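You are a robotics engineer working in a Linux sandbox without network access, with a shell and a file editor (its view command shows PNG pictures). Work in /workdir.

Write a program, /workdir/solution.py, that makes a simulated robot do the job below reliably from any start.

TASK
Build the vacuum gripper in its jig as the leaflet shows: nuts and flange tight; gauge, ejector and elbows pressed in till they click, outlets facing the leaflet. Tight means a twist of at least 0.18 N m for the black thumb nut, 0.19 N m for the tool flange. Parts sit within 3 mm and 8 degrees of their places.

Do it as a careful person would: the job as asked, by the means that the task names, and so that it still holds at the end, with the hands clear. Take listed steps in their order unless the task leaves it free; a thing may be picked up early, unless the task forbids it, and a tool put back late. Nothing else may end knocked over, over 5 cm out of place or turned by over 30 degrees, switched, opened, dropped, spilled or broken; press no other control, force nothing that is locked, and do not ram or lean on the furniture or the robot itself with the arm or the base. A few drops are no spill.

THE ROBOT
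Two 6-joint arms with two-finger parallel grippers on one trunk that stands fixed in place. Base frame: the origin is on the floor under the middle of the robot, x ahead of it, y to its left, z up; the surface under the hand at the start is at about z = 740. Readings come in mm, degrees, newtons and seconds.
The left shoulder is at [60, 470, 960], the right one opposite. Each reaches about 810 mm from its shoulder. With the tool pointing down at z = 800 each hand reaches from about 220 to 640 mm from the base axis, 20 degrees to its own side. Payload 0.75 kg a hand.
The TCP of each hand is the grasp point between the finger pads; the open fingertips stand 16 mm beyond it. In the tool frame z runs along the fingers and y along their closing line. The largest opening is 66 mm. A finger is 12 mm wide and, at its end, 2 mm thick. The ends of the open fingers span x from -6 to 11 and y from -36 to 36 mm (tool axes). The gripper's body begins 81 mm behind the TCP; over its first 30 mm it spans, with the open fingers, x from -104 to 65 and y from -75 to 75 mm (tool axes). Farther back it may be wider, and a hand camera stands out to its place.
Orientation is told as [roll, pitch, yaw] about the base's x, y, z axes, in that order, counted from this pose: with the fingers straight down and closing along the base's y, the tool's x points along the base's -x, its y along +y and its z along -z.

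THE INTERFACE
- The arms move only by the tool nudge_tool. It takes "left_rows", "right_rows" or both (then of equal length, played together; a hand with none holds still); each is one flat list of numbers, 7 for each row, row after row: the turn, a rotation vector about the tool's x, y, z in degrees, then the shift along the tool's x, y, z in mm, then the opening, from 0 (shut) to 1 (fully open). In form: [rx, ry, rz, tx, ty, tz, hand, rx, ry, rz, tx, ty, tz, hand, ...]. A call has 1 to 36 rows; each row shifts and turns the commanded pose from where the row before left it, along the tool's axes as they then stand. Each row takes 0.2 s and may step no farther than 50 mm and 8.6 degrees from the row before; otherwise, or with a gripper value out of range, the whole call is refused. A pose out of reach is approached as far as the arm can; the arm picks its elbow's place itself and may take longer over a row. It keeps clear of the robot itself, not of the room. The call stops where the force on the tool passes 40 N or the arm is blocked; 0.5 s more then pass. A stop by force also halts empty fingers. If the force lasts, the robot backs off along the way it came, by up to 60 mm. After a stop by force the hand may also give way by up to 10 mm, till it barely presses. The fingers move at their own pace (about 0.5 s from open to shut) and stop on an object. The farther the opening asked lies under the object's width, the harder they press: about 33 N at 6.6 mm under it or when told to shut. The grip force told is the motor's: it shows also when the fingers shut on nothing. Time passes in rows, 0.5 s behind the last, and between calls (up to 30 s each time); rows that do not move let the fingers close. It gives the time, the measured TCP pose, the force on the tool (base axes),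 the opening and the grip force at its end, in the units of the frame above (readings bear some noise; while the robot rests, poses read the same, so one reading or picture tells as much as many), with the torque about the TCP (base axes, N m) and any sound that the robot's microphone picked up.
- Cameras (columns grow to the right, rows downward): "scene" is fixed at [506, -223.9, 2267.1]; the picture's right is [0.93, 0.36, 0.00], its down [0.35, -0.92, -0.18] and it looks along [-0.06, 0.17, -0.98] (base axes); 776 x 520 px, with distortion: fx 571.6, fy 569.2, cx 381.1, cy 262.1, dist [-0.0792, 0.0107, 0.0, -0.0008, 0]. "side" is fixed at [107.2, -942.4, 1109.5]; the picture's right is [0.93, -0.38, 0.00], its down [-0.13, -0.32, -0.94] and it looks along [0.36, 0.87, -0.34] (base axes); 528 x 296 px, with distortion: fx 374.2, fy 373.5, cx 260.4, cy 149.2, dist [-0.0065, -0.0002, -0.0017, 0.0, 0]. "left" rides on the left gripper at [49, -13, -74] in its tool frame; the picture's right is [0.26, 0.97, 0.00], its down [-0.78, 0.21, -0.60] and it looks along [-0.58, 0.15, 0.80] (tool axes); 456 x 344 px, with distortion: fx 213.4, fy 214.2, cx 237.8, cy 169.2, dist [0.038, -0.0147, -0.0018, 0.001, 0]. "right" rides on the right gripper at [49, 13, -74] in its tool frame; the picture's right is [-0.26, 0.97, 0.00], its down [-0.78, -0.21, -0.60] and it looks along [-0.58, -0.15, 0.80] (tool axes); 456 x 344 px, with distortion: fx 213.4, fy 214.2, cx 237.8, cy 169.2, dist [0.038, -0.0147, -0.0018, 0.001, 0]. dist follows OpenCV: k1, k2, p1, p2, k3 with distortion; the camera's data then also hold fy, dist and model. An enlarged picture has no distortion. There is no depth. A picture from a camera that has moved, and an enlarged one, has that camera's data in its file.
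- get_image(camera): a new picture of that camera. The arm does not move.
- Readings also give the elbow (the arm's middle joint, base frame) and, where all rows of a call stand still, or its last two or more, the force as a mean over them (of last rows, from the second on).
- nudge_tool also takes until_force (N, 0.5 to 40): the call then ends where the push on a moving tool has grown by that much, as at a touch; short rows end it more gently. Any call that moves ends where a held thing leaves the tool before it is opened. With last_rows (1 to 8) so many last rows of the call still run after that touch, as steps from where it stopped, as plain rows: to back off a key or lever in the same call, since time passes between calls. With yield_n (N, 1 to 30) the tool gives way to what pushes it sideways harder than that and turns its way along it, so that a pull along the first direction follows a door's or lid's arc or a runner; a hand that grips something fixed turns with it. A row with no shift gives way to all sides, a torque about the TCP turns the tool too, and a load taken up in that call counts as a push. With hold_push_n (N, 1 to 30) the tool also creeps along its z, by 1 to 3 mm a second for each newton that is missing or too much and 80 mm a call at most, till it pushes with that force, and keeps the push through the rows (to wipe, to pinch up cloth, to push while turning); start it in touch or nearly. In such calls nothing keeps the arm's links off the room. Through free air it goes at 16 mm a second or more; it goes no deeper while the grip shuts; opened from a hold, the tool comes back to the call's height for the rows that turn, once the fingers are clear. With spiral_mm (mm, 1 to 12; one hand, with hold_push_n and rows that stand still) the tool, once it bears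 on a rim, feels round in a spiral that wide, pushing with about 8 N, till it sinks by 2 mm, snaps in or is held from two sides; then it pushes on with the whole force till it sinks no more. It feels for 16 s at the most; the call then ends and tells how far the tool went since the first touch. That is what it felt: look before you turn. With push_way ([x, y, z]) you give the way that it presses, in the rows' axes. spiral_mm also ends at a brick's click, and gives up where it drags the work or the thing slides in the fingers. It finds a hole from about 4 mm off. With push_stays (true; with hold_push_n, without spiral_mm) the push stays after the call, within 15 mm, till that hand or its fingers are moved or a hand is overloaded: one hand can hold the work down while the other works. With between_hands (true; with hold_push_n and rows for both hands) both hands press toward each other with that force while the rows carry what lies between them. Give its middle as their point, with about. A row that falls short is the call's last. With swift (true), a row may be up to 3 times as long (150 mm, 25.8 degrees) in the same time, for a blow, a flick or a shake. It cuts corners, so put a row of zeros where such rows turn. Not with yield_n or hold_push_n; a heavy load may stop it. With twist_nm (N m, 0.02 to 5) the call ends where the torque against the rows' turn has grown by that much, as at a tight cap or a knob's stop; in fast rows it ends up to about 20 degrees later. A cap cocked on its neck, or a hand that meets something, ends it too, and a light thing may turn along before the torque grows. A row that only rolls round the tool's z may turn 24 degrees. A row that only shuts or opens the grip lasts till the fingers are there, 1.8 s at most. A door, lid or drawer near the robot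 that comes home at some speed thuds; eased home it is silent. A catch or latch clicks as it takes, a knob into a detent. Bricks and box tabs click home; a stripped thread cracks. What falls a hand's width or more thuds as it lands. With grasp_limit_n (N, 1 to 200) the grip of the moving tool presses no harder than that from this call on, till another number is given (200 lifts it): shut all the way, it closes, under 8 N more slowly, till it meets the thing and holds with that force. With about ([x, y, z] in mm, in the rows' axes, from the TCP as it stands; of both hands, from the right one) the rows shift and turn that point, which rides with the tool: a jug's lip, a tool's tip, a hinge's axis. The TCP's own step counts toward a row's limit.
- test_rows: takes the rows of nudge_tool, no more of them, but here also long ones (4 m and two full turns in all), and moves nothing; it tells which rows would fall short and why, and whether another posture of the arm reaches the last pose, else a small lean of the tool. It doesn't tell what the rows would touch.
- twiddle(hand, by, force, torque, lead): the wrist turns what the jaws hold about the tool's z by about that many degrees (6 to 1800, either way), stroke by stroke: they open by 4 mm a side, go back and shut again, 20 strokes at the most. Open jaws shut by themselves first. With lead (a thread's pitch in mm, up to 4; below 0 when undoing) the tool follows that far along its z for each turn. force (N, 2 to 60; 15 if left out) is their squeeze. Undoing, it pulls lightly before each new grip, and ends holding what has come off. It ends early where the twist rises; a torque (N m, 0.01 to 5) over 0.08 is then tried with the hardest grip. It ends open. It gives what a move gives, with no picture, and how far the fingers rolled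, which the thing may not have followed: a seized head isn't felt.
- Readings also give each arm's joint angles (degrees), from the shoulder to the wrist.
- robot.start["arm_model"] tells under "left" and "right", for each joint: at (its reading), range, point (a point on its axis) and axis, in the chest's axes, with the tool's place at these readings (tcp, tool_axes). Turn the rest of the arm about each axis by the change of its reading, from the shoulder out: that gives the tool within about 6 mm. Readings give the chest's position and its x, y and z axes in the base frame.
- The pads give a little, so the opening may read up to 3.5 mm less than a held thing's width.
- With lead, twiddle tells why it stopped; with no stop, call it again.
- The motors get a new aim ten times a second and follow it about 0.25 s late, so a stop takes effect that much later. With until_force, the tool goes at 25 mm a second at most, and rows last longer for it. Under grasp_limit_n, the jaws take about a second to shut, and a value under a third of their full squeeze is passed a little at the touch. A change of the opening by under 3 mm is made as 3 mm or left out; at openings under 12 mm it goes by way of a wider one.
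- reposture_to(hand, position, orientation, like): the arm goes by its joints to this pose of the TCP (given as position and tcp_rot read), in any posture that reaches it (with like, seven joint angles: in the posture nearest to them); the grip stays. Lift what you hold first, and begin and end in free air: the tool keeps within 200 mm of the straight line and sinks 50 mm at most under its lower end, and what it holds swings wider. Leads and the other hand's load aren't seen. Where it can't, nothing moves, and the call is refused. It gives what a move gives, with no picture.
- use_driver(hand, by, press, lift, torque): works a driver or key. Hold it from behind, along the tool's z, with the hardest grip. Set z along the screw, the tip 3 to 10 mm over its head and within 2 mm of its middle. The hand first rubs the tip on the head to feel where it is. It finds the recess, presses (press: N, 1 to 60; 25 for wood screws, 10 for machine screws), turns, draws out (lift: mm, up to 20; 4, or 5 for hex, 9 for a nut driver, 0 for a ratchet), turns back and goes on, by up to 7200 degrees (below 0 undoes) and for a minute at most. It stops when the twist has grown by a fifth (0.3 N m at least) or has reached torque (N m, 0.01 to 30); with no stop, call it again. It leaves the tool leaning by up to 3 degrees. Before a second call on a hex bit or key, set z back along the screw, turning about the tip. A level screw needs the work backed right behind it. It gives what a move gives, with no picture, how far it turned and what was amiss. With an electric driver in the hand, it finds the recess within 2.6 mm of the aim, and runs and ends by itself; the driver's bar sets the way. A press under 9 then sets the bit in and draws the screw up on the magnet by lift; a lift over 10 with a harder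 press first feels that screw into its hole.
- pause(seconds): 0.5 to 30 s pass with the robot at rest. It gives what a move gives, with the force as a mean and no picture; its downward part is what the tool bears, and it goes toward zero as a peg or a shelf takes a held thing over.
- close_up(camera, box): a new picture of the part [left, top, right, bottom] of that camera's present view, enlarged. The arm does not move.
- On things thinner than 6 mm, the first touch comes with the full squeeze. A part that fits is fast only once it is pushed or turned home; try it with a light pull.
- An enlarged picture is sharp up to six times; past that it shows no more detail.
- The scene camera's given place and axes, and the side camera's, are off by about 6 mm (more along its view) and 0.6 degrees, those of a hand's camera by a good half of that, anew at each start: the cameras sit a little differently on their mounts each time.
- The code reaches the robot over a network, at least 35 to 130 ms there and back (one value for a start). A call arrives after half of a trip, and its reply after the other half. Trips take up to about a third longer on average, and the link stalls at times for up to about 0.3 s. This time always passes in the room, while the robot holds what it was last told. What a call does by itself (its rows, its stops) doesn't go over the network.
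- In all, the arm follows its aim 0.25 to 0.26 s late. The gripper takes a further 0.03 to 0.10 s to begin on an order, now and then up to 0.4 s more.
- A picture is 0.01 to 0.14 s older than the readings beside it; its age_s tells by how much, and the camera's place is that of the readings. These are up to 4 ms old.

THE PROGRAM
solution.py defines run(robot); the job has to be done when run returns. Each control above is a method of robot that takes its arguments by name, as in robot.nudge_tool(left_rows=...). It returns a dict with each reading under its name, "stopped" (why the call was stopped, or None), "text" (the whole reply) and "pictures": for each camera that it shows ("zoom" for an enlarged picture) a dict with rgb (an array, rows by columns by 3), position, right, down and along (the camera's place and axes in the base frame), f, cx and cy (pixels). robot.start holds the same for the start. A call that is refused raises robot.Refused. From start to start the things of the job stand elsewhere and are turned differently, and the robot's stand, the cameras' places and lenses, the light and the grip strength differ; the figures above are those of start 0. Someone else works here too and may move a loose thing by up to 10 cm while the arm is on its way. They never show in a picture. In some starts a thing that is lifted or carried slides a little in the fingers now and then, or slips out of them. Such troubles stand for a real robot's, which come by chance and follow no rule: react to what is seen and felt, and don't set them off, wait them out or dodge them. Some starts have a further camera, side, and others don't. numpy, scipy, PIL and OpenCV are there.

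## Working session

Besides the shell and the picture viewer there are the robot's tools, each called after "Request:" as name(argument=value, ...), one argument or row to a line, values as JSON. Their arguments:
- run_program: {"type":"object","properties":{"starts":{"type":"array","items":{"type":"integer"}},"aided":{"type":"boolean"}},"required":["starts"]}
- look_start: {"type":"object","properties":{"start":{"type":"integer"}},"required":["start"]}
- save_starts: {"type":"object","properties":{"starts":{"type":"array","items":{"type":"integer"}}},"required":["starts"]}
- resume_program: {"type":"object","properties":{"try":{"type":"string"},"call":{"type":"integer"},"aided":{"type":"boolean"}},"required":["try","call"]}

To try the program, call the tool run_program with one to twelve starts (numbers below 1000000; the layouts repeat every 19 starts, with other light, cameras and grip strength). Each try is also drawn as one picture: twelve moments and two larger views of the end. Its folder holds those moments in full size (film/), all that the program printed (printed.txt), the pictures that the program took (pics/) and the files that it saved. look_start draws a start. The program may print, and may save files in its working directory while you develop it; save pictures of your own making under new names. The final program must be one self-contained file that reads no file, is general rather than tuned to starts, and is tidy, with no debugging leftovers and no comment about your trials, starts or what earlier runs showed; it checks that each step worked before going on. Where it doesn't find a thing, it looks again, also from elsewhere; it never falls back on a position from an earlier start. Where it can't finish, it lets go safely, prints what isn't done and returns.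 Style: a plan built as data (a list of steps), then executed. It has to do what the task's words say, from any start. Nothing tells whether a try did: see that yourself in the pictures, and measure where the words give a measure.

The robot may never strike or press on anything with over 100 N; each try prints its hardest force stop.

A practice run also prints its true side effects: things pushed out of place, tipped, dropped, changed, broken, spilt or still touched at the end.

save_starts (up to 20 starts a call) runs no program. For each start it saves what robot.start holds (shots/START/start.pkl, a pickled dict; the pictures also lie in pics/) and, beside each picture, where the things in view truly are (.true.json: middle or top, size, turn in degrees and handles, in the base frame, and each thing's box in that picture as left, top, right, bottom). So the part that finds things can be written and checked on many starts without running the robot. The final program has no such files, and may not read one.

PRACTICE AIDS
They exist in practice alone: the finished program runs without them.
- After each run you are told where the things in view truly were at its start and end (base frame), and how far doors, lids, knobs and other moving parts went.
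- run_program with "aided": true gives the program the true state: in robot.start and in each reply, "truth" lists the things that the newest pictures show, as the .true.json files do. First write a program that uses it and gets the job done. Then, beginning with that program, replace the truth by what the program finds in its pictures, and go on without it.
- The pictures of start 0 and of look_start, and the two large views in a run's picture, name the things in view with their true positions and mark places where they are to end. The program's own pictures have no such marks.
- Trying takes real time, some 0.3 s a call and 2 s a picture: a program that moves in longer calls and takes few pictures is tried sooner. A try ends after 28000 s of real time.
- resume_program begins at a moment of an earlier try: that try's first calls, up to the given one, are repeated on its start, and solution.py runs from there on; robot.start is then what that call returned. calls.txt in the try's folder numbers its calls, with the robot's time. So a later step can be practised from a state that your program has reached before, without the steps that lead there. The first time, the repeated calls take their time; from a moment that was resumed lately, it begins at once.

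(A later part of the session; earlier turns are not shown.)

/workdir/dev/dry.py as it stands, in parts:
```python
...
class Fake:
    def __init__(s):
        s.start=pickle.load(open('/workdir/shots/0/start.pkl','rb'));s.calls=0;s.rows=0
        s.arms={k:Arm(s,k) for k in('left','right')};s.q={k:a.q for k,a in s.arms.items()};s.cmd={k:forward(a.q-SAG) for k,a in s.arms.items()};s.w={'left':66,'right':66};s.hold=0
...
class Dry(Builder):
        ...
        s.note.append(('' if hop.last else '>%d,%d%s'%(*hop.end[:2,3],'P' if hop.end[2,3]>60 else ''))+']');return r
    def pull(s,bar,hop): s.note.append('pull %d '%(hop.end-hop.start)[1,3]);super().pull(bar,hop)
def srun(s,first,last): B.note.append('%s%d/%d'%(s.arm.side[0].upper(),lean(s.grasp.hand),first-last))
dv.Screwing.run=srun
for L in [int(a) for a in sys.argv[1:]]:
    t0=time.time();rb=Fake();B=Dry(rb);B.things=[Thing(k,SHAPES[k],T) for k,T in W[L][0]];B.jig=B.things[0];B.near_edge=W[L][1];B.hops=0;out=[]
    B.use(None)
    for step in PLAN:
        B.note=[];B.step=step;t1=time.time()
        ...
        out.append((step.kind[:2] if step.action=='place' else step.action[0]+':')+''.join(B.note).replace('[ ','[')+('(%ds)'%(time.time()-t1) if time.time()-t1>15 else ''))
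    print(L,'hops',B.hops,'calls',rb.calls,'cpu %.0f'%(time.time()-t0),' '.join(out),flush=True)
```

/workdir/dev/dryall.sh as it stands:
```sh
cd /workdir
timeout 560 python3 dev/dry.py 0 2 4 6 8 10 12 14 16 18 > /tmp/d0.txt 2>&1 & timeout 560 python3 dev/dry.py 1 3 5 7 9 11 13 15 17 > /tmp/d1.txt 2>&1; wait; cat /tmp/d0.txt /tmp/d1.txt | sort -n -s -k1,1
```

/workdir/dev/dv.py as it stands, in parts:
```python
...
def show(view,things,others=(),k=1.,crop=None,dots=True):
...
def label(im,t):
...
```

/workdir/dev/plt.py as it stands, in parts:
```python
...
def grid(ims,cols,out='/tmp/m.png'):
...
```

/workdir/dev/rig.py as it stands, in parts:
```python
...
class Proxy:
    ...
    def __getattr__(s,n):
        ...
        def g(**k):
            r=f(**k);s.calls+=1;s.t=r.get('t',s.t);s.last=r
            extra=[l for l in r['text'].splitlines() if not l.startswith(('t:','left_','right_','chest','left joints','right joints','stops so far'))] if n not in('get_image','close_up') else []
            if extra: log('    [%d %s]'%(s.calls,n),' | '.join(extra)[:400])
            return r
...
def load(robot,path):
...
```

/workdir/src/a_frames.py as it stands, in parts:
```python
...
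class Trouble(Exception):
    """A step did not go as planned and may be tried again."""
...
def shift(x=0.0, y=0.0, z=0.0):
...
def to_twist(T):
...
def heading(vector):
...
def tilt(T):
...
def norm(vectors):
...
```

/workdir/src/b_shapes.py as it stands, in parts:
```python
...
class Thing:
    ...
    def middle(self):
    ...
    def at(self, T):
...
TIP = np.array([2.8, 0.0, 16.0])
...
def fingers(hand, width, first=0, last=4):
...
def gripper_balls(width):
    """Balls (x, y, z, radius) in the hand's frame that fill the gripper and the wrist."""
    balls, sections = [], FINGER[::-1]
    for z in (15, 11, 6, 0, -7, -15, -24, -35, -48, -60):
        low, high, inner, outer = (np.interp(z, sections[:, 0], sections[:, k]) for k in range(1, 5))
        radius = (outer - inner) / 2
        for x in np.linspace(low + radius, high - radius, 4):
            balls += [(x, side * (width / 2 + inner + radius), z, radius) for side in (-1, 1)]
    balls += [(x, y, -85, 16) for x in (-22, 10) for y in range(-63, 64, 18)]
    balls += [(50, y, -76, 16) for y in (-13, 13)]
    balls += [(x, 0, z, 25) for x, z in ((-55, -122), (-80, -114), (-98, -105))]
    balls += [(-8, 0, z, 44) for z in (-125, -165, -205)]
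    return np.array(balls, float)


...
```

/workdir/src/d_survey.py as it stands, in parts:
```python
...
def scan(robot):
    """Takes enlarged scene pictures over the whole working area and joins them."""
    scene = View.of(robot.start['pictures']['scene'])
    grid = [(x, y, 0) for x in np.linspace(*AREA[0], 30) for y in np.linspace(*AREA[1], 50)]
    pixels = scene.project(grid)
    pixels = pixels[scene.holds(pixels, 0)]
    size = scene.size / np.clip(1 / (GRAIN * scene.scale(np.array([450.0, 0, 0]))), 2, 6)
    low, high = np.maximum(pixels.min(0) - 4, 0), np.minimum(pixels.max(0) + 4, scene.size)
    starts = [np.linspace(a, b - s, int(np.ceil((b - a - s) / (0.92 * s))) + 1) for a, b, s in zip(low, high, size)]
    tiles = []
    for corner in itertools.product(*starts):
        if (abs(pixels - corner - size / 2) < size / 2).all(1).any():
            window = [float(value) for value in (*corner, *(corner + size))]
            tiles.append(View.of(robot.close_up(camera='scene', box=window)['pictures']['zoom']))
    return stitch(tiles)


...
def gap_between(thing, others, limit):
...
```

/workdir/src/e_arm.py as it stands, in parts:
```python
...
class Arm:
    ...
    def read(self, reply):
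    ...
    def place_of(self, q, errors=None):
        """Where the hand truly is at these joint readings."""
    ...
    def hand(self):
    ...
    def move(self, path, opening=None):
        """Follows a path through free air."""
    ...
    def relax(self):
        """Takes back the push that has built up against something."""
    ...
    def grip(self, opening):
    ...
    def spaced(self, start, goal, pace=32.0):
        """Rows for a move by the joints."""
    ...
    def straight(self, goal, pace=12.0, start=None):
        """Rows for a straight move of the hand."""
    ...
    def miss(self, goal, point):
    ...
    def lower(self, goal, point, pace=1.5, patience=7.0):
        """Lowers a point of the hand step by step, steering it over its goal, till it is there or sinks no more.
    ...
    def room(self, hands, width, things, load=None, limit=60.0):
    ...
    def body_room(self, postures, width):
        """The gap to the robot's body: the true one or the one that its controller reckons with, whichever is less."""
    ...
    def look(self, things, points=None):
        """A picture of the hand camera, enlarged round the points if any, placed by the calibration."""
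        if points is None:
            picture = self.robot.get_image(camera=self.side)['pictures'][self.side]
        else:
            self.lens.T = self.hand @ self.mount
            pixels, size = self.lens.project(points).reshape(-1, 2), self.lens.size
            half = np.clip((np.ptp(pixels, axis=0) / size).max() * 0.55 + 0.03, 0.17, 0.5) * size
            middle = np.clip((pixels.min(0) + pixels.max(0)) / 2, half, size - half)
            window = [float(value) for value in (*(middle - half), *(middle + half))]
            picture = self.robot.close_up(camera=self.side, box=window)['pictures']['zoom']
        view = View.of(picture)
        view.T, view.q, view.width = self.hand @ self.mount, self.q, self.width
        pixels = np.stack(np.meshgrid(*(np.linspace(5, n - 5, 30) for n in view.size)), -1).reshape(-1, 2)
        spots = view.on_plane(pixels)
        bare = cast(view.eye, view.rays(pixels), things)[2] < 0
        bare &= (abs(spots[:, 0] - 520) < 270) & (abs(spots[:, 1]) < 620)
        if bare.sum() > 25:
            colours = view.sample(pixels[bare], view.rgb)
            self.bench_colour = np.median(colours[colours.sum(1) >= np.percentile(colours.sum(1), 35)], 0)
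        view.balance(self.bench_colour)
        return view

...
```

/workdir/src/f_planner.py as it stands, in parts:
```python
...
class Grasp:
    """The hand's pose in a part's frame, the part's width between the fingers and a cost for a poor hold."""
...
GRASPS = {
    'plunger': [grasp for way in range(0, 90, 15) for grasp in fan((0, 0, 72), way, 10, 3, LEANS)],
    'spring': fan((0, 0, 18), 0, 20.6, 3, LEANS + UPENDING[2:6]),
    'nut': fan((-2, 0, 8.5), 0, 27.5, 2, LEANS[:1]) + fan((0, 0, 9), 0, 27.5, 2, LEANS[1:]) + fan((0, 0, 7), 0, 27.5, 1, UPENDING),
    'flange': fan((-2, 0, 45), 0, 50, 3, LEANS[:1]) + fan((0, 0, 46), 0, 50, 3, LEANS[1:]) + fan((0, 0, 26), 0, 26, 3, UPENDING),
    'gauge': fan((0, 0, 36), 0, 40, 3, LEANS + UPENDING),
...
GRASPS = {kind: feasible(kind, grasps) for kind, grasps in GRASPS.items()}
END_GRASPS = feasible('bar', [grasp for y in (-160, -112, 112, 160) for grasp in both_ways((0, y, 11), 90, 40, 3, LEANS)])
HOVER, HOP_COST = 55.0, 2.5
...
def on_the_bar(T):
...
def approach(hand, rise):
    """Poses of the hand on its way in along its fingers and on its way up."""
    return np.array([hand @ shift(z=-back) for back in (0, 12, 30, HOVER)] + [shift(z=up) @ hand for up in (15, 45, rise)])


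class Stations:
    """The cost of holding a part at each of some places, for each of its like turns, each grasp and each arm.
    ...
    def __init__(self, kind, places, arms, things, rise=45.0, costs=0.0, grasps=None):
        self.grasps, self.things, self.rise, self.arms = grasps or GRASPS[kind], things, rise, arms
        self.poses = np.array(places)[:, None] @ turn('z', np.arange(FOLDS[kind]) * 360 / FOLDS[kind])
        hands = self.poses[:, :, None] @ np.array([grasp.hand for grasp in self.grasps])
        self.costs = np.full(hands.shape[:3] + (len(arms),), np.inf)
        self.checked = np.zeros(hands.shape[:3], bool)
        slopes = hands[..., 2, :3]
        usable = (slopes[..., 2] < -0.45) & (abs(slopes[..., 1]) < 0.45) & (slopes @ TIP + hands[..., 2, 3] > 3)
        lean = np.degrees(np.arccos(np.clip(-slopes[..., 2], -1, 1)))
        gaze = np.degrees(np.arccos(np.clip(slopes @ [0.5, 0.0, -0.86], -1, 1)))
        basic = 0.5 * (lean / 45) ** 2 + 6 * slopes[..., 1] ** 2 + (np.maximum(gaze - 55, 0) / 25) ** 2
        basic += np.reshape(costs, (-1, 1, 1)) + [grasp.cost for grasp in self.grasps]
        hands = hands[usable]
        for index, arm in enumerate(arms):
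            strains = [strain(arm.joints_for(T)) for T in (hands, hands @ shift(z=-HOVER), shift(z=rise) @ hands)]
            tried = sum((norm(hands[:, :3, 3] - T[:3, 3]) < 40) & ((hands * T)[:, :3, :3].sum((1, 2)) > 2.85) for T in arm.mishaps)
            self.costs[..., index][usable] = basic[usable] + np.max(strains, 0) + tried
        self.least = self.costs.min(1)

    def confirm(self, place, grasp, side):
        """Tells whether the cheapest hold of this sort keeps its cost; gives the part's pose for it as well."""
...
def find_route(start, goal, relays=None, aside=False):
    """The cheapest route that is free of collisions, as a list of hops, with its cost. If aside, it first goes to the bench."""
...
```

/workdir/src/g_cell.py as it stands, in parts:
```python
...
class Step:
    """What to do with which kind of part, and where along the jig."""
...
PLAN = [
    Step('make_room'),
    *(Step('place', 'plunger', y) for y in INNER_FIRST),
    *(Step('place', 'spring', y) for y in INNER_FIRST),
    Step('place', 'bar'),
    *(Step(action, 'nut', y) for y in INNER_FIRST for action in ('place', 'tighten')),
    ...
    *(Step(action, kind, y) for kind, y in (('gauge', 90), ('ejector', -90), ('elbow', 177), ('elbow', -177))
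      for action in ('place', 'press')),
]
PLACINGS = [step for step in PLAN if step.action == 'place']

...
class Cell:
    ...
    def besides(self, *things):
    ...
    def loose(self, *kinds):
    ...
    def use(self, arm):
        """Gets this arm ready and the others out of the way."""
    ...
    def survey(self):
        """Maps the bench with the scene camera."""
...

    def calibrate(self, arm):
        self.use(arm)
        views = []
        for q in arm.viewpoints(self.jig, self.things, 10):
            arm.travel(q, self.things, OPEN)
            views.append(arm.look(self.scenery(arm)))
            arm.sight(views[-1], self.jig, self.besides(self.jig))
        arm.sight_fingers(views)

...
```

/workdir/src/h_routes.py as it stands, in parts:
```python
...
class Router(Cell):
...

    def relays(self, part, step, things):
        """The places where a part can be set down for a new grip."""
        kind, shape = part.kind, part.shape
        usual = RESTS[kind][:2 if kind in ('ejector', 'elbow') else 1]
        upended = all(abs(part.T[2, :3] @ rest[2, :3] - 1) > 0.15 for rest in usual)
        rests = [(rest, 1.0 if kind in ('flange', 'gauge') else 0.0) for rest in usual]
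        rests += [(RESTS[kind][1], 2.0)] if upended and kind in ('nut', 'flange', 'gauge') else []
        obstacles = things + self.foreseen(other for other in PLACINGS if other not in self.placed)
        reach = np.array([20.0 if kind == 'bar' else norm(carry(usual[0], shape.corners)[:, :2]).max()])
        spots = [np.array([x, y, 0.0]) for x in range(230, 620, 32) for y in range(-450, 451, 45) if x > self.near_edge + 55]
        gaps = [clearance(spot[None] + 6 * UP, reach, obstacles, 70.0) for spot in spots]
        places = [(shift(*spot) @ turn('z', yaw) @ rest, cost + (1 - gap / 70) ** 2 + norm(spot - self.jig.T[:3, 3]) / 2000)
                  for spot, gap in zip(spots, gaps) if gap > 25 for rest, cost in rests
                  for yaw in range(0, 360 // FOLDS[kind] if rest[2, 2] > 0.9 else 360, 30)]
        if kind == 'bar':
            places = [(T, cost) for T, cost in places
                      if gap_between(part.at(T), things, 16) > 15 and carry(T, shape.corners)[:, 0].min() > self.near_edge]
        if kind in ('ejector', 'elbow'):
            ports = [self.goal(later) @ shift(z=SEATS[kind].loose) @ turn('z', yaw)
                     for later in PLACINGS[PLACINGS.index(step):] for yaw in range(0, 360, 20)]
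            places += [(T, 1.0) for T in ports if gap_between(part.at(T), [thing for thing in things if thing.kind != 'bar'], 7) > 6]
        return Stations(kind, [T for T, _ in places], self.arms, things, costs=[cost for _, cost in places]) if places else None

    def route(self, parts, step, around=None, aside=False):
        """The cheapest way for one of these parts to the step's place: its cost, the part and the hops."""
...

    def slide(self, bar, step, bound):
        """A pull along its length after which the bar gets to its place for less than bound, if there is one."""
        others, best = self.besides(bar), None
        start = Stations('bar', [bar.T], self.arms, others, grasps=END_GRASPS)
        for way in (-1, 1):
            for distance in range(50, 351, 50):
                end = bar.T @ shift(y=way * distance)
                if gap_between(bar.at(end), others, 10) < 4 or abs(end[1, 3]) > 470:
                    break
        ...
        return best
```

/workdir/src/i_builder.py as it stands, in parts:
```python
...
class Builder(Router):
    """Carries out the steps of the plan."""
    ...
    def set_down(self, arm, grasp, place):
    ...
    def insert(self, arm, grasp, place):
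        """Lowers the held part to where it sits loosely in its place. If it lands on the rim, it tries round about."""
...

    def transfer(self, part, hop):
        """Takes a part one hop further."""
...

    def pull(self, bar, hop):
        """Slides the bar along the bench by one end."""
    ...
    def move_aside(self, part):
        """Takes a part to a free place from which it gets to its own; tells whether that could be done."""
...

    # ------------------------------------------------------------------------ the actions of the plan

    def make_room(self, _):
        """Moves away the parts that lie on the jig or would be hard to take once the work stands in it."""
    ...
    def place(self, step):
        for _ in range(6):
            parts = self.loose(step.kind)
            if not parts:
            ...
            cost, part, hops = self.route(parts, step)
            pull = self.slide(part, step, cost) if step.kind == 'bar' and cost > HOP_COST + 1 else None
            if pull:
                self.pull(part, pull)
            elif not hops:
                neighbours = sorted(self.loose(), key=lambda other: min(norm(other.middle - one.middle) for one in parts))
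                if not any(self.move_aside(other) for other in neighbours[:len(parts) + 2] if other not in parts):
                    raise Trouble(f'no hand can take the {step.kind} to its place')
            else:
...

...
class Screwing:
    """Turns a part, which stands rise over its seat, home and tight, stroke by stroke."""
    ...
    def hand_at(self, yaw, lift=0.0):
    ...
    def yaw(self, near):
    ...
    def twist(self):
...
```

```bash
cd /workdir; python3 - <<'E'
p='src/h_routes.py';s=open(p).read()
s=s.replace("if gap > 25 for","if gap > 14 for")
a=s.index('    def slide(')
s=s[:a]+'''    def slide(self, bar, step):
        """The cheapest way for the bar that begins with pulls along its length: its cost and these pulls."""
        others, ends = self.besides(bar), []
        for way in (-50, 50):
            along = (bar.at(bar.T @ shift(y=way * k)) for k in range(1, 9))
            ends += itertools.takewhile(lambda end: gap_between(end, others, 10) > 4 and abs(end.T[1, 3]) < 500, along)
        if not ends:
            return np.inf, []
        onward = [self.route([end], step, others)[0] + norm(end.middle - bar.middle) / 400 for end in ends]
        start, relays, goal = (Stations('bar', [end.T for end in places], self.arms, others, 20.0, costs, END_GRASPS)
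                               for places, costs in (([bar], 0.0), (ends, 0.0), (ends, onward)))
        hops, cost = find_route(start, goal, relays)
        return cost + HOP_COST, hops

'''
open(p,'w').write(s)
p='src/i_builder.py';s=open(p).read()
s=s.replace('''            pull = self.slide(part, step, cost) if step.kind == 'bar' and cost > HOP_COST + 1 else None
            if pull:
                self.pull(part, pull)
            elif not hops:
                neighbours = sorted(self.loose(), key=lambda other: min(norm(other.middle - one.middle) for one in parts))
                if not any(self.move_aside(other) for other in neighbours[:len(parts) + 2] if other not in parts):
''','''            sliding, pulls = self.slide(part, step) if step.kind == 'bar' and cost > HOP_COST else (np.inf, [])
            if sliding < cost:
                self.pull(part, pulls[0])
            elif not hops:
                neighbours = [other for other in self.loose() if other not in parts and gap_between(other, parts, 60.0) < 60]
                if not any(self.move_aside(other) for other in neighbours if other.kind != 'bar'):
''')
s=s.replace("for _ in range(6):\n            parts","for _ in range(8):\n            parts")
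open(p,'w').write(s)
p='src/f_planner.py';s=open(p).read()
s=s.replace("for y in (-160, -112, 112, 160)","for y in (-160, -112, -67, 67, 112, 160)")
open(p,'w').write(s)
p='dev/dry.py';s=open(p).read()
s=s.replace("'pull %d '%(hop.end-hop.start)[1,3]","' pull%d'%(hop.end-hop.start)[1,3]")
s=s.replace("    print(L,'hops'","    if os.environ.get('SHORT'): out=[o for o in out if o[:2] not in('pl','sp','nu','t:','p:')]\n    print(L,'hops'")
open(p,'w').write(s)
E
SHORT=1 bash dev/dryall.sh
```

```text
0 hops 21 calls 675 cpu 13 m: ba[0.9L33] fl[0.1L12] ga[2.4R45] ej[5.9R22>593,-115][1.8R34] el[1.9L34] el[6.7R34>436,-123P][0.1R0]
1 hops 25 calls 778 cpu 43 m:[sp 4.0L12>422,225][el 11.4R20>634,-317] ba[0.8L45] fl[0.1R12] ga[0.2R22] ej[10.0R0>313,-101][6.5R34>433,-149P][0.0R0] el[5.1R0>302,-154][1.8L34](17s) el[5.5R0>296,-110][2.0R34]
2 hops 24 calls 743 cpu 20 m:[el 11.7R22>424,-429] ba[1.2L33] fl[0.4L22] ga[2.4R45] ej[6.6R34>433,-124P][0.3R12] el[5.1R0>302,-154][1.8L34] el[9.8R0>277,-122][6.4R34>433,-124P][0.1R0]
3 hops 24 calls 746 cpu 105 m: ba[0.8L33] fl[0.7R33] ga[4.7R12>262,90][0.0L0] ej[9.1L0>593,250][5.8L58](26s) el[5.1R0>259,-20][1.8L34] el[10.7R12>245,57][6.4R34>425,-87P][0.1R0](59s)
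4 hops 24 calls 744 cpu 33 m:[el 11.1R5>245,-167] ba[0.1L45] fl[0.3R22] ga[0.1L12] ej[5.2R0>261,67][1.8R34] el[5.1R0>259,-65][1.8L34] el[10.2R0>245,57][6.4R34>416,-132P][0.1R0]
5 hops 24 calls 749 cpu 43 m:[ej 10.3R22>614,-292] ba[1.7L0] fl[0.0L0] ga[0.2L12] ej[6.3R34>369,61P][0.0L0] el[5.8L22>515,159][1.8L34] el[10.0R0>573,-296][6.4R34>369,-25P][0.1R0](17s)
6 hops 23 calls 756 cpu 19 m: ba pull149L22[0.7L22] fl[0.4R22] ga[1.9R45] ej[7.9R34>489,-171P][0.2R12] el[5.1R0>338,16][1.8L34] el[9.8R0>309,12][6.6R34>489,-171P][0.3R0]
7 hops 25 calls 797 cpu 31 m:[el 10.6R12>605,-431] ba pull199L12[0.1L12] fl[0.4R22] ga[2.2R45] ej[10.5R22>614,-202][6.6R34>430,-127P][0.3R12] el[5.3R0>302,-109][2.0L34] el[11.1R0>277,-122][6.5R34>430,-127P][0.1R0]
8 hops 25 calls 770 cpu 26 m:[ej 12.6R17>633,-461][el 11.1R18>477,-431] ba[0.0L0] fl[0.0L0] ga[7.2R47>294,90][0.0L0] ej[7.7R34>430,30P][1.3L0] el[5.2R0>302,-154][1.8L34] el[6.6R34>430,-56P][0.3R0]
9 hops 22 calls 721 cpu 14 m: ba pull199L22[0.3L22] fl[1.3R45] ga[0.2L22] ej[7.6R42>480,-129P][0.3R22] el[5.1R0>338,16][1.8L34] el[7.1R34>480,-129P][0.2R0]
10 hops 22 calls 702 cpu 68 m: ba[0.6R22] fl[0.1R12] ga[0.3R22] ej[10.3L0>529,160][5.8L58](22s) el[5.7R0>270,-199][2.1L34] el[10.6R22>573,-341][6.4R34>373,-184P][0.1R0](24s)
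11 TROUBLE place the bar at +0 mm no hand can take the bar to its place [fl 5.2R22>326,90] <module>
11 hops 23 calls 737 cpu 25 m:[el 11.9R7>630,-462][el 11.2R25>377,-81] ba[fl 5.2R22>326,90] fl[0.2R22] ga[4.6R34] ej[6.6R34>459,-91P][0.1R0] el[2.7L34] el[6.5R34>459,-178P][0.1R12]
12 hops 24 calls 748 cpu 40 m: ba[0.4L22] fl[0.3R22] ga[1.8R33] ej[9.7R0>242,56][6.5R34>420,-135P][0.1R0](20s) el[5.1R0>259,-20][1.8L34] el[10.4R0>245,57][6.4R34>420,-135P][0.1R0]
13 hops 26 calls 835 cpu 15 m:[el 12.0R8>381,-341] ba pull149L22[4.2L33] fl[0.6R33] ga[2.7R45] ej[10.9R22>379,19][7.2R42>521,-168P][0.3R22] el[5.1R0>409,8][1.8L34] el[6.8R34>521,-168P][0.4R0]
14 TROUBLE place the ejector at -90 mm no clear way [ 9.5R22>261,-22][ 5.9L58 reach_for
14 hops 22 calls 671 cpu 34 m: ba[0.8L33] fl[0.3R22] ga[2.1R45] ej[9.5R22>261,-22][5.9L58(19s) el[5.1R0>259,-20][1.8L34] el[6.4R34>424,-128P][0.1R0]
15 hops 24 calls 781 cpu 22 m: ba pull249L22[0.1L12] fl[1.1R45] ga[0.3L22] ej[9.1R34>477,-81P][2.4R32] el[5.1R0>323,-20][1.8L34] el[10.7R0>309,12][7.4R34>477,-81P][1.1R0]
16 hops 24 calls 742 cpu 54 m: ba[0.1L0] fl[0.3R22] ga[1.9R33] ej[11.1R22>239,-134][6.5R34>414,-131P][0.1R0] el[6.2R22>302,-154][1.8L34] el[11.5R22>616,-249][6.4R34>414,-131P][0.1R0](24s)
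17 hops 22 calls 719 cpu 49 m:[el 13.8R20>605,-386] ba[0.2R12] fl[0.1R12] ga[0.1R12] ej[12.9R0>507,-115][6.1R58] el[5.7R0>270,-199][1.9L34] el[7.2R34>371,-233P][0.1R12](19s)
18 hops 25 calls 785 cpu 72 m:[ej 9.7R0>242,-168] ba[0.3L45] fl[0.1R12] ga[0.3R22] ej[6.4R34>422,-133P][0.0R0] el[5.1R0>259,-65][1.8L34] el[10.5R12>605,-386][6.4R34>422,-220P][0.1R12](47s)
```

```bash
cd /workdir; python3 - <<'E'
p='src/h_routes.py';s=open(p).read()
s=s.replace('''    def relays(self''','''    def lanes(self):
        """The bar, as long as it is loose, slid along its length to either side."""
        return [bar.at(bar.T @ shift(y=y)) for bar in self.loose('bar') for y in (-380, 380)]

    def relays(self''')
s=s.replace('''        reach = np.array''','''        obstacles += [] if kind == 'bar' else self.lanes()
        reach = np.array''')
open(p,'w').write(s)
p='src/i_builder.py';s=open(p).read()
s=s.replace('''                neighbours = [other for other in self.loose() if other not in parts and gap_between(other, parts, 60.0) < 60]
''','''                wanted = parts + (self.lanes() if step.kind == 'bar' else [])
                neighbours = [other for other in self.loose() if other not in parts and gap_between(other, wanted, 60.0) < 60]
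                neighbours.sort(key=lambda other: gap_between(other, wanted, 60.0))
''')
open(p,'w').write(s)
E
cat > /tmp/t3.py <<'E'
import sys;sys.argv=['x','14'];src=open('/workdir/dev/dry.py').read().replace("for L in [int","""ot=Arm.travel
def tv(a,goal,things,opening=None):
    try: ot(a,goal,things,opening)
    except Trouble as e:
        f=e.__traceback__.tb_next.tb_frame.f_locals;print(a.side,a.q,goal,f['ends_room'],f['ends_body'],f['best'])
        for b,c in f['best'][1]:
            for q in a.spaced(b,c,30): print(q.round(),a.place_of(q)[:3,3].round(),a.body_room(q[None],f['width']).__round__(),a.room([a.place_of(q)],f['width'],things).__round__())
        raise
Arm.travel=tv
for L in [int""");exec(src)
E
SHORT=1 python3 /tmp/t3.py & SHORT=1 python3 dev/dry.py 11; wait
```

```text
11 hops 23 calls 795 cpu 35 m:[el 12.0R7>346,-47][el 11.6R25>541,-161] ba pull-99R22 pull-99R0 pull-99R0[1.7R12](21s) fl[0.6R22] ga[4.6R34] ej[6.4R34>459,-91P][0.1R0] el[1.8L34] el[6.4R34>459,-178P][0.1R12]
left [10.08 11.81 85.72  0.   82.47  0.  ] [-39.99  53.63  91.84 -77.89  58.67 139.19] 3.0343225429625136 30.0 (np.float64(-8.105302105587068), [(array([10.08, 11.81, 85.72,  0.  , 82.47,  0.  ]), array([-39.99,  36.31,  92.06, -68.79,  63.62, 120.47])), (array([-39.99,  36.31,  92.06, -68.79,  63.62, 120.47]), array([-39.99,  53.63,  91.84, -77.89,  58.67, 139.19]))])
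[ 9. 13. 86. -2. 82.  4.] [419. 516. 274.] 30 60
[ 7. 13. 86. -4. 81.  8.] [423. 499. 269.] 30 60
[ 5. 14. 86. -6. 81. 11.] [426. 482. 264.] 30 60
[ 4. 15. 87. -9. 80. 15.] [429. 465. 259.] 30 60
[  2.  16.  87. -11.  80.  19.] [431. 448. 254.] 30 60
[  1.  16.  87. -13.  79.  23.] [432. 431. 249.] 30 60
[ -1.  17.  87. -15.  78.  26.] [433. 414. 245.] 30 60
[ -2.  18.  87. -17.  78.  30.] [433. 396. 241.] 30 60
[ -4.  19.  88. -19.  77.  34.] [432. 379. 237.] 30 60
[ -6.  19.  88. -21.  77.  38.] [431. 362. 233.] 30 60
[ -7.  20.  88. -24.  76.  41.] [429. 346. 230.] 30 60
[ -9.  21.  88. -26.  75.  45.] [427. 329. 226.] 30 60
[-10.  22.  88. -28.  75.  49.] [424. 312. 223.] 30 60
[-12.  23.  88. -30.  74.  53.] [420. 296. 220.] 30 60
[-13.  23.  89. -32.  74.  56.] [416. 280. 217.] 30 60
[-15.  24.  89. -34.  73.  60.] [412. 264. 214.] 30 60
[-17.  25.  89. -37.  72.  64.] [407. 249. 211.] 30 60
[-18.  26.  89. -39.  72.  68.] [402. 234. 209.] 30 60
[-20.  26.  89. -41.  71.  72.] [396. 219. 206.] 30 60
[-21.  27.  90. -43.  71.  75.] [390. 204. 204.] 30 60
[-23.  28.  90. -45.  70.  79.] [384. 190. 201.] 30 52
[-24.  29.  90. -47.  70.  83.] [377. 176. 199.] 30 50
[-26.  29.  90. -49.  69.  87.] [370. 162. 197.] 30 49
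[-27.  30.  90. -52.  68.  90.] [362. 149. 194.] 30 47
[-29.  31.  91. -54.  68.  94.] [355. 136. 192.] 30 46
[-31.  32.  91. -56.  67.  98.] [347. 123. 190.] 30 46
[-32.  32.  91. -58.  67. 102.] [338. 111. 187.] 30 56
[-34.  33.  91. -60.  66. 105.] [330.  99. 185.] 30 54
[-35.  34.  91. -62.  65. 109.] [321.  88. 182.] 30 60
[-37.  35.  92. -64.  65. 113.] [312.  77. 180.] 30 44
[-38.  36.  92. -67.  64. 117.] [303.  66. 177.] 30 43
[-40.  36.  92. -69.  64. 120.] [294.  56. 174.] 30 41
[-40.  40.  92. -71.  63. 124.] [296.  53. 150.] 30 36
[-40.  43.  92. -72.  62. 128.] [297.  52. 125.] 30 17
[-40.  47.  92. -74.  61. 132.] [297.  52. 100.] 30 12
[-40.  50.  92. -76.  60. 135.] [296.  53.  74.] 30 6
[-40.  54.  92. -78.  59. 139.] [294.  56.  48.] 30 3
14 TROUBLE place the ejector at -90 mm no clear way [ 9.5R22>261,-22][ 5.9L58 tv
14 hops 22 calls 671 cpu 37 m: ba[0.8L33] fl[0.3R22] ga[2.1R45] ej[9.5R22>261,-22][5.9L58(20s) el[5.1R0>259,-20][1.8L34] el[6.4R34>424,-128P][0.1R0]
```

```bash
cd /workdir; python3 - <<'E'
p='src/b_shapes.py';s=open(p).read()
s=s.replace('''    """Balls (x, y, z, radius) in the hand's frame that fill the gripper and the wrist."""''','''    """Balls (x, y, z, radius) in the hand's frame that fill the fingers and, with a margin, the gripper and the wrist."""''')
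s=s.replace("(x, y, -85, 16)","(x, y, -85, 20)").replace("(50, y, -76, 16)","(50, y, -76, 20)").replace("(x, 0, z, 25)","(x, 0, z, 30)").replace("(-8, 0, z, 44)","(-8, 0, z, 49)")
open(p,'w').write(s)
p='src/f_planner.py';s=open(p).read()
s=s.replace('''    """Poses of the hand on its way in along its fingers and on its way up."""
    return np.array([hand @ shift(z=-back) for back in (0, 12, 30, HOVER)] + [shift(z=up) @ hand for up in (15, 45, rise)])
''','''    """Poses of the hand on its way down, in along its fingers and up."""
    ways = (0, 0), (0, 12), (0, 30), (0, HOVER), (30, HOVER), (65, HOVER), (15, 0), (45, 0), (rise, 0)
    return np.array([shift(z=up) @ hand @ shift(z=-back) for up, back in ways])
''')
s=s.replace("slopes[..., 2] < -0.45","slopes[..., 2] < -0.54")
open(p,'w').write(s)
p='src/i_builder.py';s=open(p).read()
s=s.replace('''    # ------------------------------------------------------------------------ the actions of the plan

''','''    def free_hands(self):
        """Sets down what a hand still holds, on a free place if it can, and opens the fingers."""
        for arm in self.arms:
            arm.excess = np.zeros(6)
            if arm.load and arm.width > 3:
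                arm.move(arm.straight(shift(z=40) @ arm.hand))
                step = [step for step in PLACINGS if step.kind == arm.load.kind][-1]
                held = Grasp(inverse(arm.load.T), arm.width + 1.4)
                places = self.relays(arm.load, step, self.things, [held])
                try:
                    self.set_down(arm, held, cheapest_place(places, self.arms.index(arm)))
                except Trouble:
                    arm.lower(shift(z=-250) @ arm.hand, TIP, 3.0)
                    arm.relax()
            arm.load = None
            if arm.opening == 0:
                arm.grip(min(arm.width + 12, OPEN))

    def recover(self):
        if self.attempt:
            self.attempt[0].mishaps.append(self.attempt[1])
        self.attempt = None
        self.free_hands()
        self.survey()

    # ------------------------------------------------------------------------ the actions of the plan

    def look_round(self, _):
        self.survey()
        for arm in self.arms:
            self.calibrate(arm)

    def stand_back(self, _):
        self.use(None)

''')
open(p,'w').write(s)
p='src/g_cell.py';s=open(p).read()
s=s.replace("    Step('make_room'),\n","    Step('look_round'), Step('make_room'),\n").replace("""('place', 'press')),
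]""","""('place', 'press')),
    Step('stand_back'),
]""")
open(p,'w').write(s)
p='src/h_routes.py';s=open(p).read()
s=s.replace("def relays(self, part, step, things):","def relays(self, part, step, things, grasps=None):").replace("costs=[cost for _, cost in places])","45.0, [cost for _, cost in places], grasps)")
open(p,'w').write(s)
p='src/f_planner.py';s=open(p).read()
s+='''
def cheapest_place(stations, side):
    """The best pose on the bench for a part that an arm holds in the stations' only grasp."""
    while stations:
        costs = np.where(on_the_bar(stations.poses[:, 0]), np.inf, stations.least[:, 0, side])
        if costs.min() == np.inf:
            break
        kept, T = stations.confirm(costs.argmin(), 0, side)
        if kept:
            return T
    raise Trouble('no free place')

'''
open(p,'w').write(s)
p='dev/dry.py';s=open(p).read()
s=s.replace("for step in PLAN:","for step in PLAN[1:]:")
open(p,'w').write(s)
E
cat > src/j_run.py <<'E'
# ---------------------------------------------------------------------------- the job

TRIES = 5


def perform(builder, step):
    """Carries out a step; after trouble it frees the hands, looks again and tries anew. Tells whether it got done."""
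    for attempt in range(TRIES):
        try:
            if attempt:
                builder.recover()
            getattr(builder, step.action)(step)
            return True
        except (Trouble, builder.robot.Refused) as trouble:
            print(f'{step}: {trouble}')
    return False


def work(builder, steps):
    for index, step in enumerate(steps):
        if not perform(builder, step):
            print('Not done:', '; '.join(str(step) for step in steps[index:] if step.kind))
            builder.free_hands()
            builder.use(None)
            return
    print('The vacuum gripper is built.')


def run(robot):
    work(Builder(robot), PLAN)
E
cat > dev/rig2.py <<'E'
"""dev harness: logs, overlays, checkpoints."""
import dv, traceback, os, functools
from dv import *
LOG=open('out.txt','w');SHEET=[];RB=[None];VERB=set()
def log(*a): print(*a,file=LOG,flush=True)
class Proxy:
    def __init__(s,robot): s._r=robot;s.start=robot.start;s.Refused=robot.Refused;s.calls=0;s.t=0;s.tr=[];RB[0]=s
    def __getattr__(s,n):
        f=getattr(s._r,n)
        def g(**k):
            r=f(**k);s.calls+=1;s.t=r.get('t',s.t);s.last=r
            extra=[l for l in r['text'].splitlines() if not l.startswith(('t:','left_','right_','chest','left joints','right joints','stops so far'))] if n not in('get_image','close_up') else []
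            if extra: log('    [%d %s]'%(s.calls,n),' | '.join(extra)[:200])
            return r
        return g
def pic(im,txt):
    os.makedirs('ov',exist_ok=True);cv2.imwrite('ov/%d.jpg'%len(SHEET),label(im,'%d %s'%(len(SHEET),txt))[...,::-1]);SHEET.append(0)
_track=dv.track;REC=[True];LAST=[]
def rtrack(views,thing,others,*a,**k):
    f=_track(views,thing,others,*a,**k)
    if REC[0]:
        t=thing.at(f.T);c=a[1][:3,3] if thing.kind=='work' else thing.middle;d=to_twist(shift(*-c)@f.T@inverse(thing.T)@shift(*c))
        log('    #%d %s %s %.2f n%d'%(len(SHEET),sys._getframe(1).f_code.co_name,thing.kind,f.share,f.count),d.round(1))
        pic(show(views[0],[t],others),'%s %.2f'%(thing.kind,f.share))
        if 'views' in VERB or f.share<.55: pickle.dump((views[0].rgb,{k:v for k,v in views[0].__dict__.items() if k not in('rgb','tones')},(thing.kind,thing.T),[(o.kind,o.T) for o in others],a,k),open('ov/%d.pkl'%(len(SHEET)-1),'wb'))
    return f
dv.track=rtrack
def wrap_(cls,name,before=None,after=None,quiet=False):
    f=getattr(cls,name)
    @functools.wraps(f)
    def g(s,*a,**k):
        if before: before(s,*a,**k)
        old=REC[0];REC[0]=old and not quiet
        try: r=f(s,*a,**k)
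        finally: REC[0]=old
        if after: after(s,r,*a,**k)
        return r
    setattr(cls,name,g)
def lean(h): return round(180-tilt(h))
def fm(a): return 'F%s M%s w%.1f'%(np.array(a.force),np.array(a.moment),a.width)
def surveyed(s,r): log('  survey c%d'%RB[0].calls,' '.join('%s(%d,%d%s)'%(t.kind[:3],*t.middle[:2],'/%d'%tilt(t.T) if tilt(t.T)>3 else '') for t in s.besides(*s.placed.values())))
wrap_(Cell,'survey',after=surveyed,quiet=True)
_scan=dv.scan
def rscan(robot):
    v=_scan(robot);pickle.dump((cv2.imencode('.jpg',v.rgb,[1,97])[1],v.eye),open('scan%d.pkl'%RB[0].calls,'wb'));return v
dv.scan=rscan
wrap_(Cell,'calibrate',after=lambda s,r,a:log('  cal',a.side,len(a.sightings),a.errors.round(1),'res %.1f'%abs(a.residuals).max()),quiet=True)
wrap_(Builder,'transfer',before=lambda s,p,h:log('  hop c%d %s %s g%d lean %d/%d from %s to %s yaw %d'%(RB[0].calls,p.kind,h.arm.side,GRASPS[p.kind].index(h.grasp),lean(h.start@h.grasp.hand),lean(h.end@h.grasp.hand),h.start[:3,3].round(),h.end[:3,3].round(),heading(h.end[:,0]))))
wrap_(Builder,'pull',before=lambda s,p,h:log('  pull',h.arm.side,lean(h.start@h.grasp.hand),h.start[:3,3].round(),h.end[:3,3].round()))
wrap_(Cell,'inspect',after=lambda s,r,a,g:log('    held',to_twist(g.hand@a.load.T).round(1),'w%.1f'%a.width))
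def lowered(a,r,goal,pt,*x):
    if sys._getframe(2).f_code.co_name!='run' or 'screw' in VERB: log('    lower c%d n%d %s left %.1f'%(RB[0].calls,RB[0].calls-a.c0,sys._getframe(2).f_code.co_name,r),a.miss(goal,pt).round(1),fm(a))
wrap_(Arm,'lower',before=lambda a,*x:setattr(a,'c0',RB[0].calls),after=lowered)
def sent(a,r,cmds,**k):
    RB[0].tr.append((RB[0].calls,a.side,sys._getframe(2).f_code.co_name,sys._getframe(3).f_code.co_name,np.array(cmds[-1])-cmds[0],a.q,a.hand,a.hand@a.load.T if a.load else None,np.r_[a.force,a.moment],a.width))
wrap_(Arm,'send',after=sent)
wrap_(Arm,'press',before=lambda a,*x:setattr(a,'c0',RB[0].calls),after=lambda a,r,*x:log('    press c%d n%d'%(RB[0].calls,RB[0].calls-a.c0),r,'Fz',[round(t[8][2]) for t in RB[0].tr if t[0]>a.c0]))
def swung(s,r,start,end,*a,**k):
    if k: s.__dict__.setdefault('lg',[]).append('%d%s:%.2f'%(start-s.yaw(end),'s' if r else '',s.twist()))
    elif abs(start-end-3)<1e-6: s.__dict__.setdefault('lg',[]).append('%.2f'%s.twist())
    if 'screw' in VERB: log('      swing %d>%d'%(start,end),s.arm.miss(s.hand_at(s.yaw(end)),s.centre).round(1),fm(s.arm))
wrap_(Screwing,'swing',after=swung)
_srun=Screwing.run
def srun(s,first,last):
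    try: return _srun(s,first,last)
    finally: log('    screw',s.arm.side,lean(s.grasp.hand),first-last,'total %d'%sum(int(x.split(':')[0].strip('s')) for x in s.__dict__.get('lg',[]) if ':' in x),' '.join(s.__dict__.get('lg',[])))
Screwing.run=srun
def save(b,name):
    rb=b.robot;b.robot=None
    for a in b.arms: a.robot=None
    pickle.dump((b,rb.calls),open(name+'.pkl','wb'));b.robot=rb
    for a in b.arms: a.robot=rb
_perform=dv.perform;STOP=[None];T0=time.time()
class Halt(Exception): pass
def rperform(b,step):
    i=PLAN.index(step);save(b,'ck%d'%i)
    if i==STOP[0]: raise Halt
    log('STEP %d %s  call %d t %.0f real %.0f'%(i,step,RB[0].calls,RB[0].t,time.time()-T0));return _perform(b,step)
dv.perform=rperform
def rprint(*a):
    e=sys.exc_info()[2];where=[f.name for f in traceback.extract_tb(e) if 'src' in f.filename][-3:] if e else ''
    print(*a);log('!!!',*a,where,'call',RB[0].calls)
dv.print=rprint
def main(robot,resume=None,stop=None,fix=None):
    robot=Proxy(robot);STOP[0]=stop
    try:
        if resume:
            b,robot.calls=pickle.load(open('/workdir/runs/%s/ck%d.pkl'%resume,'rb'));b.robot=robot
            for a in b.arms: a.robot=robot
            robot.start=pickle.load(open('/workdir/runs/%s/start.pkl'%resume[0],'rb'))
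        else: b=Builder(robot)
        pickle.dump(robot.start,open('start.pkl','wb'))
        if fix: fix(b)
        work(b,PLAN[resume[1] if resume else 0:])
    except Halt: pass
    except Exception: log(traceback.format_exc());print('EXC')
    pickle.dump(robot.tr,open('trace.pkl','wb'));log('END call %d t %.0f real %.0f'%(robot.calls,robot.t,time.time()-T0))
E
cat > dev/sh.py <<'E'
import sys,glob,cv2;sys.path.insert(0,'/workdir/dev')
from plt import grid
ims=[]
for a in sys.argv[1:]:
    if not a.replace('-','').isdigit(): d=glob.glob('/workdir/runs/%s*'%a.rstrip(':'))[0];continue
    for n in range(int(a.split('-')[0]),int(a.split('-')[-1])+1): ims.append(cv2.imread('%s/ov/%d.jpg'%(d,n))[...,::-1])
n=len(ims);w=456 if n<=9 else 340
grid([cv2.resize(i,(w,w*344//456),interpolation=cv2.INTER_AREA) for i in ims],min(n,3 if n<=9 else 4),'/tmp/sh.png')
E
cat > solution.py <<'E'
import sys; sys.path.insert(0,'/workdir/dev')
from rig2 import *
def run(robot): main(robot)
E
SHORT=1 python3 dev/dry.py 14 & SHORT=1 python3 dev/dry.py 3; wait
```

```text
14 hops 23 calls 721 cpu 21 m: ba[0.8L33] fl[0.3R22] ga[2.1R45] ej[10.5R0>242,56][6.6R34>424,-128P][0.3R0] el[5.1R0>259,-20][1.8L34] el[6.4R34>424,-128P][0.1R0] s:
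3 hops 25 calls 771 cpu 73 m: ba[0.8L33] fl[0.7R33] ga[4.7R12>262,90][0.0L0] ej[10.1L0>601,258][6.7L34>420,266P][0.4L22] el[5.1R0>259,-20][1.8L34] el[10.7R12>245,57][6.4R34>425,-87P][0.1R0](54s) s:
```

Request:
run_program(
  starts=[0,9],
)

```text
start 0: the program ran to its end; ended at 608 s after 559 calls; force stops 0; side effects: none; picture: runs/030_start0/film.png
truly, at the start (base frame, mm): suction plunger middle [691.0, 283.0, 788.0], turned -151.0 degrees; blue spring middle [530.0, 293.0, 756.0], turned -170.0 degrees; suction plunger middle [437.0, 322.0, 788.0], turned 93.0 degrees; blue spring middle [430.0, 544.0, 756.0], turned 105.0 degrees; suction plunger middle [317.0, 191.0, 788.0], turned 164.0 degrees; blue spring middle [313.0, 358.0, 756.0], turned 104.0 degrees; suction plunger middle [258.0, 477.0, 788.0], turned -143.0 degrees; blue spring middle [539.0, 496.0, 756.0], turned -169.0 degrees; vacuum bar middle [542.0, 51.0, 750.0], turned -87.0 degrees; black thumb nut middle [603.0, -385.0, 747.0], turned -18.0 degrees; black thumb nut middle [546.0, -385.0, 747.0], turned -170.0 degrees; black thumb nut middle [238.0, -98.0, 747.0], turned -14.0 degrees; black thumb nut middle [329.0, -146.0, 747.0], turned 163.0 degrees; tool flange middle [323.0, 95.0, 766.0], turned 61.0 degrees; vacuum gauge middle [261.0, -397.0, 763.0], turned 18.0 degrees; vacuum ejector middle [485.0, -184.0, 750.0], turned -41.0 degrees
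truly, at the end (base frame, mm): suction plunger middle [420.0, 186.0, 796.0], turned 91.0 degrees; blue spring middle [419.0, 4.0, 792.0], turned -66.0 degrees; suction plunger middle [420.0, 95.0, 796.0], turned -90.0 degrees; blue spring middle [420.0, 95.0, 792.0], turned -111.0 degrees; suction plunger middle [419.0, 5.0, 796.0], turned -180.0 degrees; blue spring middle [419.0, 185.0, 792.0], turned 18.0 degrees; suction plunger middle [420.0, -86.0, 796.0], turned 0.0 degrees; blue spring middle [421.0, -85.0, 792.0], turned -96.0 degrees; vacuum bar middle [542.0, 51.0, 750.0], turned -87.0 degrees; black thumb nut middle [603.0, -385.0, 747.0], turned -18.0 degrees; black thumb nut middle [546.0, -385.0, 747.0], turned -170.0 degrees; black thumb nut middle [238.0, -98.0, 747.0], turned -14.0 degrees; black thumb nut middle [329.0, -146.0, 747.0], turned 163.0 degrees; tool flange middle [323.0, 95.0, 766.0], turned 61.0 degrees; vacuum gauge middle [261.0, -397.0, 763.0], turned 18.0 degrees; vacuum ejector middle [485.0, -184.0, 750.0], turned -41.0 degrees
place the spring at +135 mm: the spring does not sit in its place
place the spring at +135 mm: no spring was found
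place the spring at +135 mm: no spring was found
place the spring at +135 mm: no spring was found
place the spring at +135 mm: no spring was found
Not done: place the spring at +135 mm; place the bar at +0 mm; place the nut at -45 mm; tighten the nut at -45 mm; place the nut at +45 mm; tighten the nut at +45 mm; place the nut at -135 mm; tighten the nut at -135 mm; place the nut at +135 mm; tighten the nut at +135 mm; place the flange at +0 mm; tighten the flange at +0 mm; place the gauge at +90 mm; press the gauge at +90 mm; place the ejector at -90 mm; press the ejector at -90 mm; place the elbow at +177 mm; press the elbow at +177 mm; place the elbow at -177 mm; press the elbow at -177 mm

start 9: the program ran to its end; ended at 1784 s after 1212 calls; force stops 0; side effects: none; picture: runs/030_start9/film.png
truly, at the start (base frame, mm): suction plunger middle [367.0, 126.0, 788.0], turned -69.0 degrees; blue spring middle [587.0, 322.0, 756.0], turned -46.0 degrees; suction plunger middle [422.0, 446.0, 788.0], turned 121.0 degrees; blue spring middle [652.0, 119.0, 756.0], turned 81.0 degrees; suction plunger middle [403.0, 293.0, 788.0], turned -71.0 degrees; blue spring middle [564.0, 257.0, 756.0], turned -109.0 degrees; suction plunger middle [575.0, 385.0, 788.0], turned 117.0 degrees; blue spring middle [523.0, 554.0, 756.0], turned -21.0 degrees; vacuum bar middle [567.0, 25.0, 750.0], turned -95.0 degrees; black thumb nut middle [342.0, -207.0, 747.0], turned 89.0 degrees; black thumb nut middle [353.0, 14.0, 747.0], turned 144.0 degrees; black thumb nut middle [378.0, -260.0, 747.0], turned -10.0 degrees; black thumb nut middle [720.0, -289.0, 747.0], turned -34.0 degrees; tool flange middle [668.0, -111.0, 766.0], turned -138.0 degrees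; vacuum gauge middle [379.0, -66.0, 763.0], turned 155.0 degrees; vacuum ejector middle [305.0, -406.0, 750.0], turned -153.0 degrees
truly, at the end (base frame, mm): suction plunger middle [470.0, 5.0, 796.0], turned -1.0 degrees; blue spring middle [470.0, 4.0, 792.0], turned 37.0 degrees; suction plunger middle [470.0, 95.0, 797.0], turned -92.0 degrees; blue spring middle [470.0, 187.0, 792.0], turned 143.0 degrees; suction plunger middle [471.0, -86.0, 796.0], turned -2.0 degrees; blue spring middle [471.0, -86.0, 792.0], turned -69.0 degrees; suction plunger middle [470.0, 186.0, 796.0], turned -90.0 degrees; blue spring middle [470.0, 95.0, 792.0], turned -9.0 degrees; vacuum bar middle [471.0, 50.0, 818.0], turned -90.0 degrees; black thumb nut middle [470.0, 95.0, 835.0], turned 7.0 degrees; black thumb nut middle [470.0, 5.0, 835.0], turned 168.0 degrees; black thumb nut middle [471.0, -86.0, 835.0], turned 7.0 degrees; black thumb nut middle [720.0, -289.0, 747.0], turned -34.0 degrees; tool flange middle [668.0, -111.0, 766.0], turned -138.0 degrees; vacuum gauge middle [379.0, -66.0, 763.0], turned 155.0 degrees; vacuum ejector middle [305.0, -406.0, 750.0], turned -153.0 degrees
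tighten the nut at -135 mm: the nut is not home
tighten the nut at -135 mm: the nut is not home
tighten the nut at -135 mm: the nut is not home
tighten the nut at -135 mm: the nut is not home
tighten the nut at -135 mm: the nut is not home
Not done: tighten the nut at -135 mm; place the nut at +135 mm; tighten the nut at +135 mm; place the flange at +0 mm; tighten the flange at +0 mm; place the gauge at +90 mm; press the gauge at +90 mm; place the ejector at -90 mm; press the ejector at -90 mm; place the elbow at +177 mm; press the elbow at +177 mm; place the elbow at -177 mm; press the elbow at -177 mm
```

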